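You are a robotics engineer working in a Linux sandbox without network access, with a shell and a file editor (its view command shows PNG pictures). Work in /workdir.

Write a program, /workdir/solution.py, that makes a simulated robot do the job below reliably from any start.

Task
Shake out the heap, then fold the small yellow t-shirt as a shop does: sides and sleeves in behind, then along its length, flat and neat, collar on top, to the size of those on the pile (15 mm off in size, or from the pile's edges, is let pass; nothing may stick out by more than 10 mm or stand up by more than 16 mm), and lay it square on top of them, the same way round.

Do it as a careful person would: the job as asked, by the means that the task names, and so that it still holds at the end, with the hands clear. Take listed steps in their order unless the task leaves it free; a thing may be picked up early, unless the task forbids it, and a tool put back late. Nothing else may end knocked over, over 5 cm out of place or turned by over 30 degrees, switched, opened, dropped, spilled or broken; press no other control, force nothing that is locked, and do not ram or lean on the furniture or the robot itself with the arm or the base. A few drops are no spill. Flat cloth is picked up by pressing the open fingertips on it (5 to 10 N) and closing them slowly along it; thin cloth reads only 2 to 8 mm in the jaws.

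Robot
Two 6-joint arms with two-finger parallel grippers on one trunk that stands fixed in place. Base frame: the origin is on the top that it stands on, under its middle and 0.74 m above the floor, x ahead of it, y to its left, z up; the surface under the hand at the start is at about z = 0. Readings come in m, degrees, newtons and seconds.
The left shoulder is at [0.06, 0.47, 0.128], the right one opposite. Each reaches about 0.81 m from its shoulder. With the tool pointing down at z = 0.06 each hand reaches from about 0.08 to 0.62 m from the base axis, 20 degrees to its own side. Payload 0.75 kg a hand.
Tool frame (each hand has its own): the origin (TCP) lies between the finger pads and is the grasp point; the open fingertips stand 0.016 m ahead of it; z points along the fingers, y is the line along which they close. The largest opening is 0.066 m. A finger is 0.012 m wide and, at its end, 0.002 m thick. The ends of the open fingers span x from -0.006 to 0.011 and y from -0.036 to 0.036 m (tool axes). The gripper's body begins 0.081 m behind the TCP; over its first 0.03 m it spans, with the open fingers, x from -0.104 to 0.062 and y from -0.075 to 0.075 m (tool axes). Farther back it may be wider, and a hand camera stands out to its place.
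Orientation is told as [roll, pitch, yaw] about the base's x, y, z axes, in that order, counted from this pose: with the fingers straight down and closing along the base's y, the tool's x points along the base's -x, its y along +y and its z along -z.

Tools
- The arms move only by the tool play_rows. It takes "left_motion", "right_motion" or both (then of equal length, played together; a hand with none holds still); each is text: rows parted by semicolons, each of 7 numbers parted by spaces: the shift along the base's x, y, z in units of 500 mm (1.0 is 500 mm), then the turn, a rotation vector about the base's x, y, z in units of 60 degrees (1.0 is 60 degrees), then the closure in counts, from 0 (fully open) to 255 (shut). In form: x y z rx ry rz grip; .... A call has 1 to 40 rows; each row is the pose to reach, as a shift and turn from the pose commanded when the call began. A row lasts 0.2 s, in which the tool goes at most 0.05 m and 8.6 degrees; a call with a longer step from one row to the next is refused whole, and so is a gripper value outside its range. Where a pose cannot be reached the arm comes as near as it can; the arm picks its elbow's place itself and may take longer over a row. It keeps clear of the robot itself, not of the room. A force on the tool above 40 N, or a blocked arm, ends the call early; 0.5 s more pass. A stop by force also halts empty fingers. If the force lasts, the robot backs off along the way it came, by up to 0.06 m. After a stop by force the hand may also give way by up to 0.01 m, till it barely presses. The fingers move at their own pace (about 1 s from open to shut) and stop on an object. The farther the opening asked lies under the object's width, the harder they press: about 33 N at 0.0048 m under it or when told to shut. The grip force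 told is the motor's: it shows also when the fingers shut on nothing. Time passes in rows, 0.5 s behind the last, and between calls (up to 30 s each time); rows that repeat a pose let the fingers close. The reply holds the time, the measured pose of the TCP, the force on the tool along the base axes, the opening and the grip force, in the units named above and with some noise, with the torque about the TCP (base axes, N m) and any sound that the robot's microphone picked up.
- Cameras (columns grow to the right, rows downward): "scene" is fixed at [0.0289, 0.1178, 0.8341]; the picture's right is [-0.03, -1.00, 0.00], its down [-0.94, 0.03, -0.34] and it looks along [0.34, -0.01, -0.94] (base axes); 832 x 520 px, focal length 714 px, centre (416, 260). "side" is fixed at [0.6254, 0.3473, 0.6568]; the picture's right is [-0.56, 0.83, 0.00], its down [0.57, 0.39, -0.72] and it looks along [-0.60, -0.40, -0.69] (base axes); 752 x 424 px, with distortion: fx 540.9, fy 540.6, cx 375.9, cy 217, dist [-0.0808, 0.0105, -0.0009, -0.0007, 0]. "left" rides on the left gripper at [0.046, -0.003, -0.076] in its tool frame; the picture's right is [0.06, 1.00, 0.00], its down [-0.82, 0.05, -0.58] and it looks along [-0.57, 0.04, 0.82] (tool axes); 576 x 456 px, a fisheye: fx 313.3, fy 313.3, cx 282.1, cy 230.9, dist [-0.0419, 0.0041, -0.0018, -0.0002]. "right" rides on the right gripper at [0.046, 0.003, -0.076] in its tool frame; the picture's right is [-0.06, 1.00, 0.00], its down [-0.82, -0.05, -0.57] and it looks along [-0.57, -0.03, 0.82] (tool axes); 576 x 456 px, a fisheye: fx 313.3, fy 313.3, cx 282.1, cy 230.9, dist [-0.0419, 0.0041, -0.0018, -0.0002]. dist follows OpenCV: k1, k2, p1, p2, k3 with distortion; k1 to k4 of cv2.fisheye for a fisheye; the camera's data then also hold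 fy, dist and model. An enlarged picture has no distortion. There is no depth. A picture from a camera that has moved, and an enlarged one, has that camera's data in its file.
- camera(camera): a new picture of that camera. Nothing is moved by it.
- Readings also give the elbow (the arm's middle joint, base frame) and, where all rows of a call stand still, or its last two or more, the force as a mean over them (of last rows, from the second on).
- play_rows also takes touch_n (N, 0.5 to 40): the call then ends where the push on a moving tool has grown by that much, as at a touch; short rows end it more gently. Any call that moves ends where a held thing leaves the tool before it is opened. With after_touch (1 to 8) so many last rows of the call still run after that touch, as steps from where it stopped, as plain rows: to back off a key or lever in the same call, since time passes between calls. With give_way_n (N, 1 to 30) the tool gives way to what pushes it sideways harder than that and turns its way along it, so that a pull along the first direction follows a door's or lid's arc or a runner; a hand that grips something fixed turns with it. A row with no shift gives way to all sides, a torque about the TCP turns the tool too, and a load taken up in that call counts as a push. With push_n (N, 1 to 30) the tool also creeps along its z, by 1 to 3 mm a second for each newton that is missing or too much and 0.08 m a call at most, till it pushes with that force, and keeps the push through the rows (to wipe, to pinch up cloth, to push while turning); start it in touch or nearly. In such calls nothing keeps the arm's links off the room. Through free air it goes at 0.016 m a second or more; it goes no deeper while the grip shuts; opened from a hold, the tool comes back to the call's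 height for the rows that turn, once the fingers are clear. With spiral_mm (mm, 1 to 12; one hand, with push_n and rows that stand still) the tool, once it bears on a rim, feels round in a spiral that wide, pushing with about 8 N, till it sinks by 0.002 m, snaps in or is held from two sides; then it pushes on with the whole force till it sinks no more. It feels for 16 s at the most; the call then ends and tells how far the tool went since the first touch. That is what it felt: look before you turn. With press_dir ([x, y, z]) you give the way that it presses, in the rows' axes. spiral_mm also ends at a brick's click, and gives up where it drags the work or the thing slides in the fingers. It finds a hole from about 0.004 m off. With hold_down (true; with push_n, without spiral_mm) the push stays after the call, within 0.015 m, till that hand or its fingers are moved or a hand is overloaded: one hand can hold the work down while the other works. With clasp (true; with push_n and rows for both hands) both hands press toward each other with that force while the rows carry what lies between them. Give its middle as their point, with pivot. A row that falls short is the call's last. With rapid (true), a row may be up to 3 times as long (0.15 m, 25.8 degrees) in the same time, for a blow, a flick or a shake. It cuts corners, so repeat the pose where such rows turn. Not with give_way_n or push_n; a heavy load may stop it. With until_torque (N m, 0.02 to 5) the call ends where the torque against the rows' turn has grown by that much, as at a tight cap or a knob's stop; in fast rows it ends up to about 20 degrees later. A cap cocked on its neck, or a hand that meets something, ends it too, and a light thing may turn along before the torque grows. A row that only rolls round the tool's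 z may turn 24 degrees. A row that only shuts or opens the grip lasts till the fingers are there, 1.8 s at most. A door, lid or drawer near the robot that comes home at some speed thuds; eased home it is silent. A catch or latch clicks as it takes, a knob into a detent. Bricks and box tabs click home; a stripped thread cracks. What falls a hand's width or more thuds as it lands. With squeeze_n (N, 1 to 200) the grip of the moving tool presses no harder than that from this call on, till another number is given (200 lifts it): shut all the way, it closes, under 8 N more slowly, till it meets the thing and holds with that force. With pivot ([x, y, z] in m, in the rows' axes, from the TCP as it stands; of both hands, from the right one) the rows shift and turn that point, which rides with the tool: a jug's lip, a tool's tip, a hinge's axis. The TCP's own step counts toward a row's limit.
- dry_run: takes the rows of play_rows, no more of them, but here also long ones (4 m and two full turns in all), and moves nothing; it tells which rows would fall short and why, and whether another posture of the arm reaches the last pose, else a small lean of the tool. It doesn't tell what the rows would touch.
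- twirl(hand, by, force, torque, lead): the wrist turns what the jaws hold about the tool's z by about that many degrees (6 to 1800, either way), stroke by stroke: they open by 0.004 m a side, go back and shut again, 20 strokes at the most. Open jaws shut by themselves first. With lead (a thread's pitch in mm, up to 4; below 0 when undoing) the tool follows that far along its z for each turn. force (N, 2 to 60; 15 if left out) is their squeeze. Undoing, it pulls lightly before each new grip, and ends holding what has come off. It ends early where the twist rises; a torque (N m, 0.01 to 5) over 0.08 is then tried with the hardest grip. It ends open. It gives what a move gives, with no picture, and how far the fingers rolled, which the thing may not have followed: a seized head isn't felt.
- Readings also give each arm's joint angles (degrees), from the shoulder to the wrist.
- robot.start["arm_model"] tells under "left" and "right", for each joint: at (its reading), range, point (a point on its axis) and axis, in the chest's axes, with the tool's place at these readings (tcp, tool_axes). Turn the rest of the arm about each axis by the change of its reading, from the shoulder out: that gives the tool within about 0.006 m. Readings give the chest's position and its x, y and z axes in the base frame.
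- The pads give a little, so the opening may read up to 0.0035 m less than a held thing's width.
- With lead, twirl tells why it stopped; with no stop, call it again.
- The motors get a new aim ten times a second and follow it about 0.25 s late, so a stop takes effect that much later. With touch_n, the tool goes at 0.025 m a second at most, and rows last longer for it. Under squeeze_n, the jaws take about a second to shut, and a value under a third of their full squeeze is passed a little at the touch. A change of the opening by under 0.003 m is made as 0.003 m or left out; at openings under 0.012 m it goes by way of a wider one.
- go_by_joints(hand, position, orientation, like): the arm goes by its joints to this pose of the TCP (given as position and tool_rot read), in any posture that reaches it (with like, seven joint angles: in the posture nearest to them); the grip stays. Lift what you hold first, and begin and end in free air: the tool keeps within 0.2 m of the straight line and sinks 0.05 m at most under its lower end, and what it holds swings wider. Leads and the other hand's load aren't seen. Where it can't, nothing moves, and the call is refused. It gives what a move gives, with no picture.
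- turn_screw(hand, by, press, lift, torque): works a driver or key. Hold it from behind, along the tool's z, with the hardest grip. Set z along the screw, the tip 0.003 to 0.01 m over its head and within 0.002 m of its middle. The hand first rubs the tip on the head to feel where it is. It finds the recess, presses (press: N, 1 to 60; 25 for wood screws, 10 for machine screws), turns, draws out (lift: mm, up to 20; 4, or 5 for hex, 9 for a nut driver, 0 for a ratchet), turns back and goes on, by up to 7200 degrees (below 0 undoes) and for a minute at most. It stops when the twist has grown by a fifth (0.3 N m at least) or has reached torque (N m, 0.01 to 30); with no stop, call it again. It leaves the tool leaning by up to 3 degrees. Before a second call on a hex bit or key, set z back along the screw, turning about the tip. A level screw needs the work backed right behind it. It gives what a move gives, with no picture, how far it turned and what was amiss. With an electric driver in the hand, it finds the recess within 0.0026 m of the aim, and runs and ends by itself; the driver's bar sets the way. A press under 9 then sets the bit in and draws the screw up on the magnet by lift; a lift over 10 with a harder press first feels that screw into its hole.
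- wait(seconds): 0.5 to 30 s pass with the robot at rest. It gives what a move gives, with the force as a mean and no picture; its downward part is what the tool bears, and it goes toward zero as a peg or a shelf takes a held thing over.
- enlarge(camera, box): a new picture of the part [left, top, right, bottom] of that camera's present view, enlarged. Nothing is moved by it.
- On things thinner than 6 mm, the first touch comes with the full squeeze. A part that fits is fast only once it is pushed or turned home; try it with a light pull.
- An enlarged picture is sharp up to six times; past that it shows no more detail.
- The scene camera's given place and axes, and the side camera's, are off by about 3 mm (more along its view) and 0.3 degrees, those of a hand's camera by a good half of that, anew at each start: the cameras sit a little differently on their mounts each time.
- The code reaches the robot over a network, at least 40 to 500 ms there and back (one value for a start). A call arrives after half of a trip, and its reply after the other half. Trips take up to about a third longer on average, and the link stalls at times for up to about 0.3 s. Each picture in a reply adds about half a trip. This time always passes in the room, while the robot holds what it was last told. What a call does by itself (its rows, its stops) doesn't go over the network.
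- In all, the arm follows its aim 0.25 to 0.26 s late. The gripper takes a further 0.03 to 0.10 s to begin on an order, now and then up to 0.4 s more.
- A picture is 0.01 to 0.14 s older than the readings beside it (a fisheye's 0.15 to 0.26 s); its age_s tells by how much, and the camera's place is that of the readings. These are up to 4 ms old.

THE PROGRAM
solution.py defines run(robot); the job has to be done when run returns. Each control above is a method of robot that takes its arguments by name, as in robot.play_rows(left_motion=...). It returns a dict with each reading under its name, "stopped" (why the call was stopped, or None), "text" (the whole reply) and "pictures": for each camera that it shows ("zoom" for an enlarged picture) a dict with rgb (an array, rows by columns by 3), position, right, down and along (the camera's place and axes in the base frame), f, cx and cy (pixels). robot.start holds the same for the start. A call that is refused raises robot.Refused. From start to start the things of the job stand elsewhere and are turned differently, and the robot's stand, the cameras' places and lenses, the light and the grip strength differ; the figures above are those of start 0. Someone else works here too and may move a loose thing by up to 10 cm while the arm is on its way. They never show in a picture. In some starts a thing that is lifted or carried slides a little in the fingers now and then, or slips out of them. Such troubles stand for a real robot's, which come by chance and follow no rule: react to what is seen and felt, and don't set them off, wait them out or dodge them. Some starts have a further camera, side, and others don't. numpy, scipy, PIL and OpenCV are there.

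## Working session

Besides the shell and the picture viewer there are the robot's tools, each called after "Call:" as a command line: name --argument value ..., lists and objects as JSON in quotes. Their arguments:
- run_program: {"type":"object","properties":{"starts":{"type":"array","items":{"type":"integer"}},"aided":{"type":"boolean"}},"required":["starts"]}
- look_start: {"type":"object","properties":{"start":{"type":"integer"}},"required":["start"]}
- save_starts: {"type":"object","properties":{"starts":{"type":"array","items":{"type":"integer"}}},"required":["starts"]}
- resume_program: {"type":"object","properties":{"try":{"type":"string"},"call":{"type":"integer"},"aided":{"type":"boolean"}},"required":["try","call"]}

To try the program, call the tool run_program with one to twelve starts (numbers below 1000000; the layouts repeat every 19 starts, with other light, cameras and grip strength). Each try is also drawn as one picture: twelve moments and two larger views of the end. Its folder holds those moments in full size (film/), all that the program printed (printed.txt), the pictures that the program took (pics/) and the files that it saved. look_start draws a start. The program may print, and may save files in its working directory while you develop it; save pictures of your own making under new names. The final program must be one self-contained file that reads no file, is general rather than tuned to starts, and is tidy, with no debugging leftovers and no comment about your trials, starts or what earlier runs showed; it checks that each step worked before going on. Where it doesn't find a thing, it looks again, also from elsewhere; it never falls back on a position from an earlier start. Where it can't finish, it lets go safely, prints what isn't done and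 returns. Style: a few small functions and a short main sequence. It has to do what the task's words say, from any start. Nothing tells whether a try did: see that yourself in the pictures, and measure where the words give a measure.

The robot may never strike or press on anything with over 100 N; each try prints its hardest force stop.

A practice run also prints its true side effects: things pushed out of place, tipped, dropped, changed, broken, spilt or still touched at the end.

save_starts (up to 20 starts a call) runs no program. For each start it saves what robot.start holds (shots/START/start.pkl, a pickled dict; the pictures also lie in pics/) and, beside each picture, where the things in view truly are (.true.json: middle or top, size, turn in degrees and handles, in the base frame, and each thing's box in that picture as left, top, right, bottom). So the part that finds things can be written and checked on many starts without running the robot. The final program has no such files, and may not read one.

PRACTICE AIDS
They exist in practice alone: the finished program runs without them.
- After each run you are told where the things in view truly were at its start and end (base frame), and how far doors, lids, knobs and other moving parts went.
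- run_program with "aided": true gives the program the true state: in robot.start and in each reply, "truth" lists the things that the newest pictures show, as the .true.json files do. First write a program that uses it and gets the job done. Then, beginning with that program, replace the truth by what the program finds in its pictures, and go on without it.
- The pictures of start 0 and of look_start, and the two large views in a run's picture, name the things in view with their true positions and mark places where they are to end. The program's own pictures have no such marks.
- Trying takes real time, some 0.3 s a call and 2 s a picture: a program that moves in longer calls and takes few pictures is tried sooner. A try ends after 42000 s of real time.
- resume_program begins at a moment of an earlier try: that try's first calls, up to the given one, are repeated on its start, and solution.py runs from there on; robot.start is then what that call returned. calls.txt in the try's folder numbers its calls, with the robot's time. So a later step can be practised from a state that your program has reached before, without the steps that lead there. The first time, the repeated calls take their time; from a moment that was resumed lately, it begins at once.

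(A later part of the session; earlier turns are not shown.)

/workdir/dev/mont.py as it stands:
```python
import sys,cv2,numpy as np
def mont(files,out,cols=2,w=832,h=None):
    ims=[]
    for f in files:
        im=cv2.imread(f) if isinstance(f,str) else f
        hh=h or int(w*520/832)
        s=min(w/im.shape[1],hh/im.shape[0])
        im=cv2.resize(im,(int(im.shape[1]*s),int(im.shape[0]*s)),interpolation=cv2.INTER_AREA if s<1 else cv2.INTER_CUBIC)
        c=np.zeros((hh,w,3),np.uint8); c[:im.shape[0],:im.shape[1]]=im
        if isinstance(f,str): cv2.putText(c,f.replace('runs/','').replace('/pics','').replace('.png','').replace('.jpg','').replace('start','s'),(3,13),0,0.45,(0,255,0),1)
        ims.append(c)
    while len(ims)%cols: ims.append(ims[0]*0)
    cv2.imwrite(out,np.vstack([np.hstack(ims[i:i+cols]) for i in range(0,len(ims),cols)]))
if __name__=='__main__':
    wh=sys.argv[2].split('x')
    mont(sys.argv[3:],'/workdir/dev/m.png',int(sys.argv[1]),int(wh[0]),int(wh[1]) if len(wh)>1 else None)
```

View /workdir/dev/m.png

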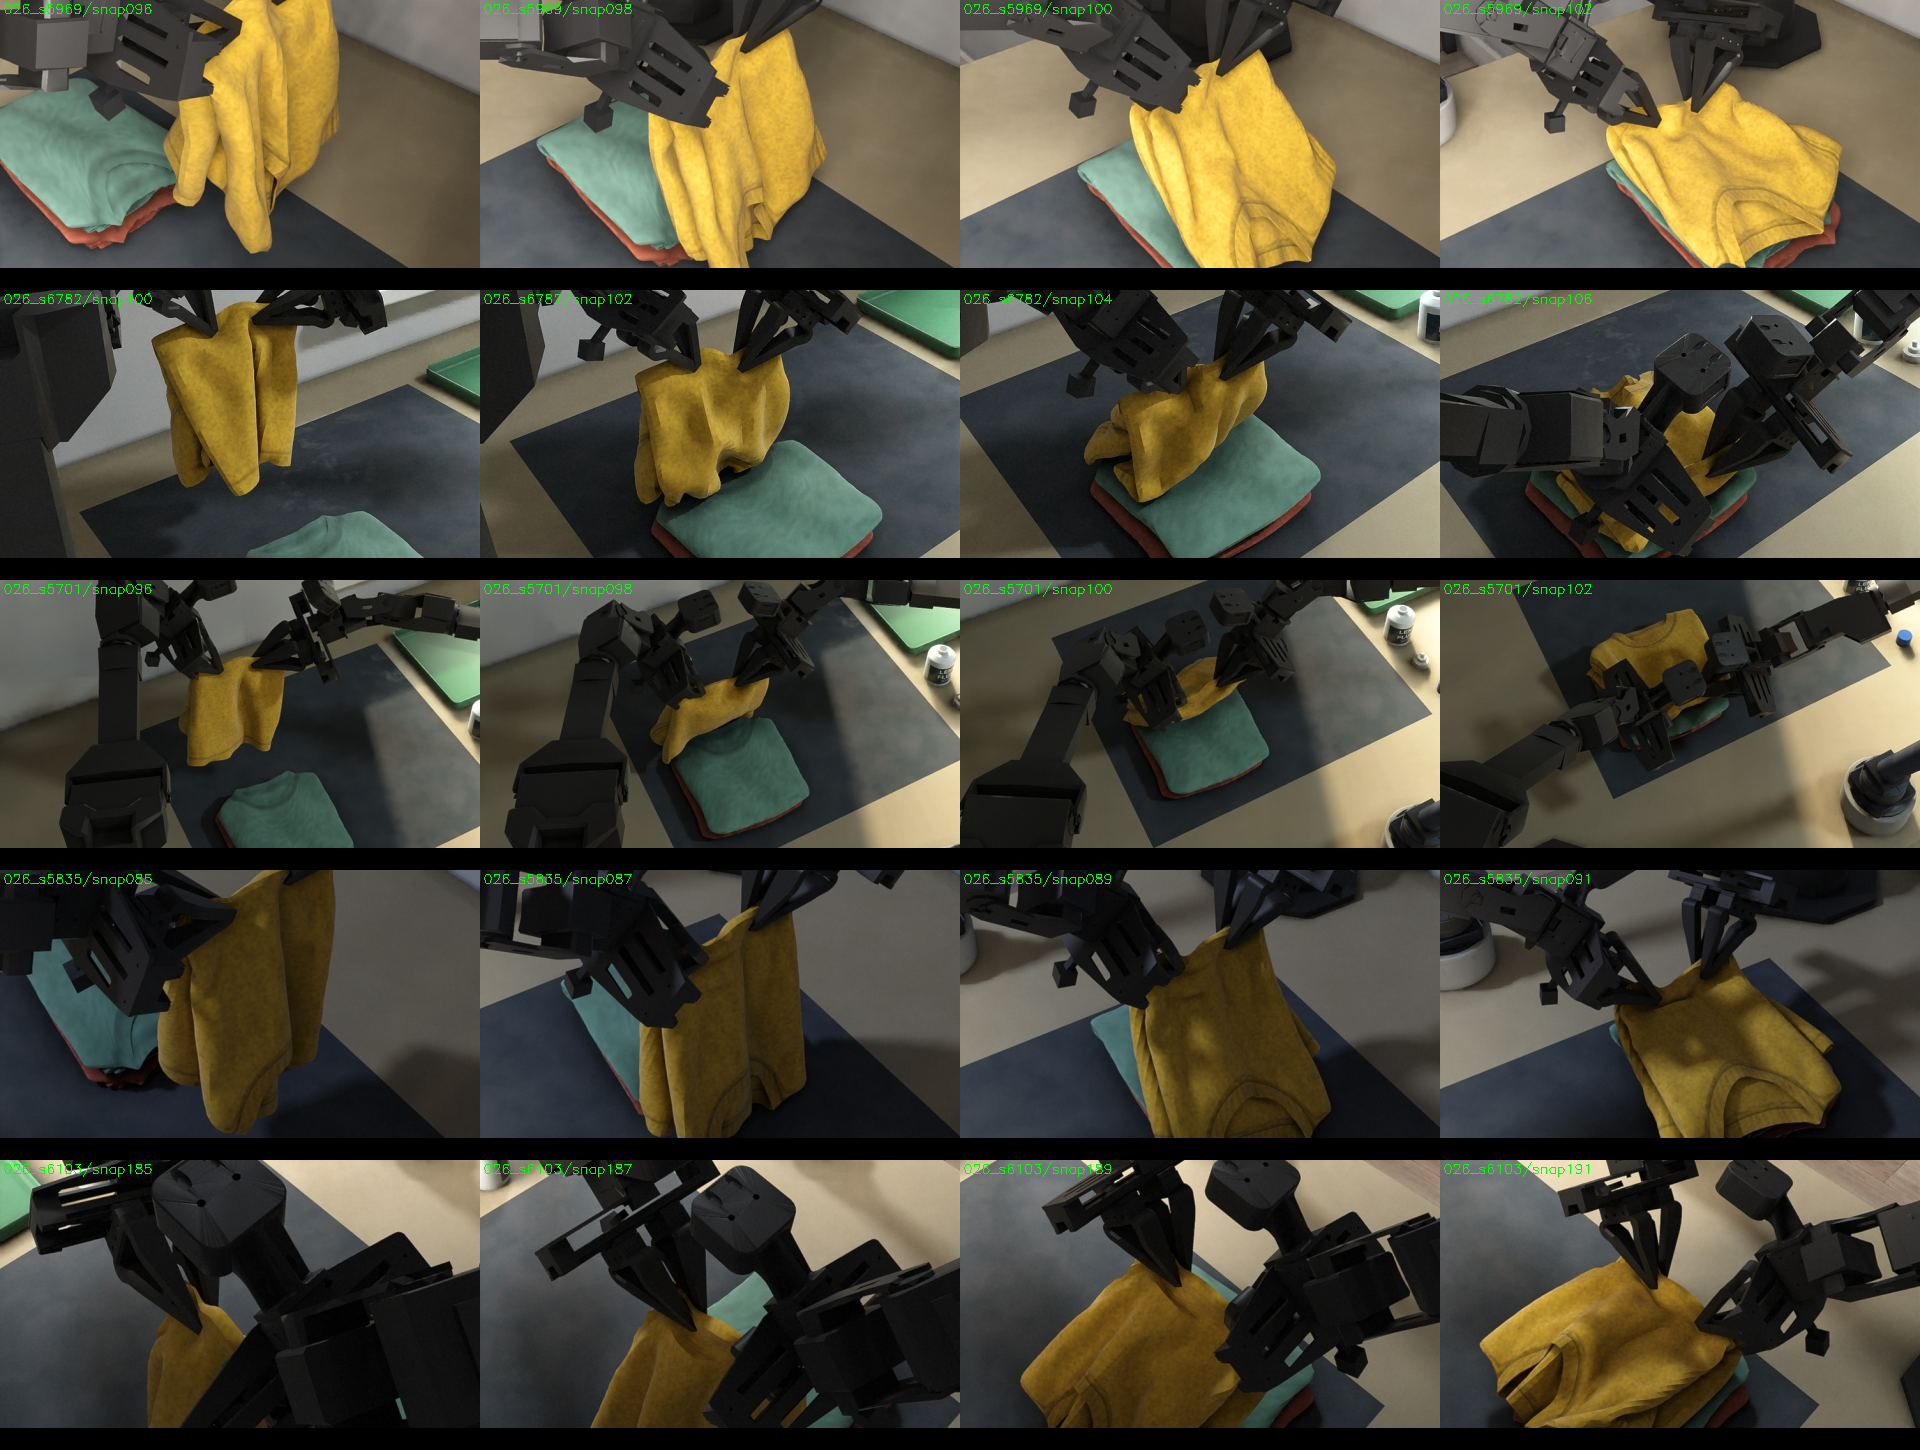

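```bash
cd /workdir; python3 dev/q27.py 025 026 | sed 's/flat \[[0-9,]*\]//; s/hem //' ; grep -B4 -A3 '!!.*[fF]orce' runs/026_start6640/log.txt | cut -c1-260; cat dev/tops.py; python3 dev/mont.py 8 245x238 runs/026_start7042/top0[345].jpg runs/026_start7042/top19.jpg runs/026_start7042/top2[01].jpg runs/026_start6897/top0[67].jpg runs/026_start7180/top1[012].jpg runs/026_start7180/top2[678].jpg runs/026_start6897/top0[89].jpg runs/026_start6897/top[123]*.jpg runs/026_start7042/top2[2-9].jpg runs/026_start7042/top30.jpg
```

```text
1900  0 n -10 sl [-189,196] [140,-144] g5.9/3.0 | R [-50,-50,-48] ny -25 g7.9/2.6 | R [-40,-42,-41] L [112,111,107]
1983  -1 n -5 sl [-179,223] [137,-144] g7.1/2.0 | R [-68,-67,-66] ny 0 g5.4/2.6 | R [-61,-59,-60] L [84,88,85]
2064  0 n -10 sl [-183,184] [144,-149] g2.0/4.3 | R [-74,-67,-58] ny -22 g5.7/2.2 | R [-69,-75,-65] L [91,96,88]
2084  1 n 0 sl [-183,169] [136,-128] g5.5/7.3 | R [-100,-97,-99] ny 5 g3.4/6.4 | R [-89,-86,-87] L [59,58,58]
2106  0 n -3 sl [-188,189] [137,-147] g4.3/3.2 | R [-82,-83,-80] ny -2 g3.2/3.2 | R [-66,-65,-66] L [81,81,76]
3829  0 n -4 sl [-187,210] [148,-142] g4.9/4.9 | R [-81,-87,-80] ny -1 g3.8/2.9 | R [-96,-95,-100] L [58,59,59]
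3887  -2 n -3 sl [-173,195] [139,-153] g4.7/6.1 | R [-67,-71,-71] ny -4 g5.3/4.0 | R [-56,-62,-68] L [96,98,92]
3909  1 n 2 sl [-187,179] [142,-144] g3.2/7.6 | R [-86,-85,-85] ny 4 g5.5/3.4 | R [-86,-87,-91] L [59,56,56]
3929  0 n 0 sl [-189,181] [151,-143] g2.7/6.5 | R [-80,-79,-79] ny -4 g3.8/6.8 | R [-87,-85,-82] L [71,66,66]
3950  -3 n 2 sl [-173,212] [141,-136] g5.1/5.7 | R [-66,-66,-62] ny -10 g3.1/2.0 | R [-70,-70,-70] L [85,87,84]
3952  -1 n 4 sl [-183,226] [144,-148] g6.3/4.3 | R [-76,-77,-72] ny 0 g4.9/3.2 | R [-60,-60,-64] L [72,76,72]
3987  1 n 0 sl [-196,181] [144,-145] g5.9/2.7 | R [-88,-86,-86] ny 7 g3.4/6.7 | R [-87,-85,-84] L [72,67,72]
5701  0 n -7 sl [-181,177] [127,-144] g4.5/4.5 | R [-72,-75,-80] ny -10 g3.9/4.8 | R [-59,-63,-66] L [94,98,94]
5701  -1 n -6 sl [-191,194] [137,-142] g3.9/5.7 | R [-83,-85,-83] ny -1 g3.3/3.3 | R [-77,-79,-74] L [87,89,84]
5835  0 n -1 sl [-191,189] [149,-137] g5.3/6.0 | R [-83,-81,-78] ny 0 g4.4/3.6 | R [-65,-68,-71] L [75,72,68]
5835  -1 n 1 sl [-175,192] [146,-141] g5.4/4.8 | R [-88,-89,-89] ny -2 g5.3/4.8 | R [-81,-82,-80] L [70,73,73]
5969  -2 n -10 sl [-192,188] [141,-151] g6.1/3.1 | R [-66,-68,-67] ny -9 g6.1/6.5 | R [-54,-58,-57] L [95,101,97]
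5969  0 n -7 sl [-193,177] [138,-153] g6.1/4.4 | R [-81,-83,-83] ny -1 g3.4/4.4 | R [-80,-78,-77] L [77,81,81]
6103  1 n -4 sl [-182,189] [133,-136] g2.9/3.5 | R [-77,-78,-77] ny 2 g4.6/4.1 | R [-55,-58,-59] L [85,89,91]
6237  1 n -1 sl [-217,189] [149,-134] g3.2/3.8 | R [-86,-89,-88] ny 0 g3.2/5.6 | R [-79,-77,-79] L [65,66,64]
6237  -1 n 3 sl [-193,188] [148,-143] g4.0/4.8 | R [-84,-90,-80] ny -2 g5.2/6.0 | R [-81,-87,-83] L [66,65,67]
6371  -1 n 4 sl [-192,180] [150,-135] g5.7/6.6 | R [-82,-88,-86] ny 5 g6.9/2.1 | R [-89,-89,-90] L [61,64,65]
6371  1 n 0 sl [-208,169] [156,-132] g4.8/6.6 | R [-88,-93,-89] ny 1 g5.1/4.5 | R [-81,-84,-82] L [64,62,55]
6506  -1 n 2 sl [-191,178] [143,-145] g5.8/2.0 | R [-93,-92,-84] ny 9 g3.1/1.7 | R [-87,-86,-81] L [70,67,63]
6506  -1 n 7 sl [-190,181] [147,-140] g3.7/3.7 | R [-89,-91,-91] ny 12 g3.1/3.4 | R [-85,-86,-87] L [58,62,66]
6640  -1 n -6 sl [-191,182] [135,-143] g3.5/6.4 | R [-82,-81,-77] ny -5 g4.4/3.9 | R [-69,-67,-66] L [93,92,89]
6640  -1 n -5 sl [-200,211] [137,-146] g2.9/8.3 | R [-82,-82,-82] ny 0 g8.1/3.8 | R [-80,-82,-83] L [67,67,64]
6782  -4 n -6 sl [-167,200] [141,-96] g2.3/2.7 | R [-63,-62,-62] ny -19 g4.3/2.3 | R [-59,-60,-61] L [95,95,93]
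6782  -1 n -1 sl [-186,187] [142,-147] g7.0/4.7 | R [-62,-57,-54] ny -14 g7.4/5.5 | R [-62,-61,-63] L [92,94,87]
7042  -1 n -12 sl [-186,189] [133,-154] g6.9/3.2 | R [-47,-47,-47] ny -26 g3.8/2.3 | R [-28,-26,-28] L [133,134,124]
7042  0 n -8 sl [-178,190] [132,-146] g2.3/5.0 | R [-61,-55,-54] ny -23 g4.0/4.6 | R [-57,-54,-50] L [119,134,112]
7180  0 n -8 sl [-181,173] [136,-146] g7.3/6.6 | R [-51,-53,-53] ny -21 g4.6/3.3 | R [-45,-45,-44] L [109,109,103]
7180  0 n -5 sl [-173,179] [124,-143] g4.8/3.1 | R [-65,-62,-56] ny -12 g3.3/5.1 | R [-47,-47,-49] L [111,109,100]
   truepile [0.304,0.175,0.0] under [0.006,0.006]
   top28 (call 270) scene
   pile scene [0.303,0.176,1.735] [1.0,1.0,1.0] 0.031
#271 569.2s/5914 fold_shirt/slide_pile | l [303,176,44] e[-1,1,0] F[1,-1,3] w66.0
#272 570.5s/5916 fold_shirt/slide_pile | l [322,442,44] e[-20,-265,-7] F[-1,0,-1] w66.0 !! stopped in row 4 (left hand): the force on the tool passed its limit at 40 N (the readings are from after the stop); the commanded pose is now the measured one
#273 571.5s/5917 clear_hands/let_go | l [302,177,37] e[2,2,0] F[1,1,2] w50.2 | r [200,-300,200] e[-2,-1,-6] F[1,0,0] w50.2
#274 574.2s/5921 clear_hands/park | l [280,470,200] e[2,-3,2] F[3,0,-2] w50.1 | r [200,-300,200] e[-2,-1,-6] F[1,0,1] w50.2
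#275 575.0s/5921 clear_hands/park/jump | l [280,470,200] e[0,-1,-2] F[3,0,3] w50.1
import sys,glob,cv2,numpy as np
from mont import mont
# usage: RUN W [glob] [starts,comma]   one row per start
run=sys.argv[1]; w=int(sys.argv[2]); pat=sys.argv[3] if len(sys.argv)>3 else 'top*.jpg'
num=lambda d:int(d.split('start')[1].split('_')[0])
ds=sorted(glob.glob(f'runs/{run}_start*'),key=num)
if len(sys.argv)>4: ds=[d for d in ds if str(num(d)) in sys.argv[4].split(',')]
fs=[f for f in (sorted(glob.glob(d+'/'+pat)) for d in ds) if f]
n=max(map(len,fs))
im=cv2.imread(fs[0][0]); h=int(w*im.shape[0]/im.shape[1])
blank=np.zeros((h,w,3),'u1')
mont([f[i] if i<len(f) else blank for f in fs for i in range(n)],'/workdir/dev/m.png',n,w,h)
```

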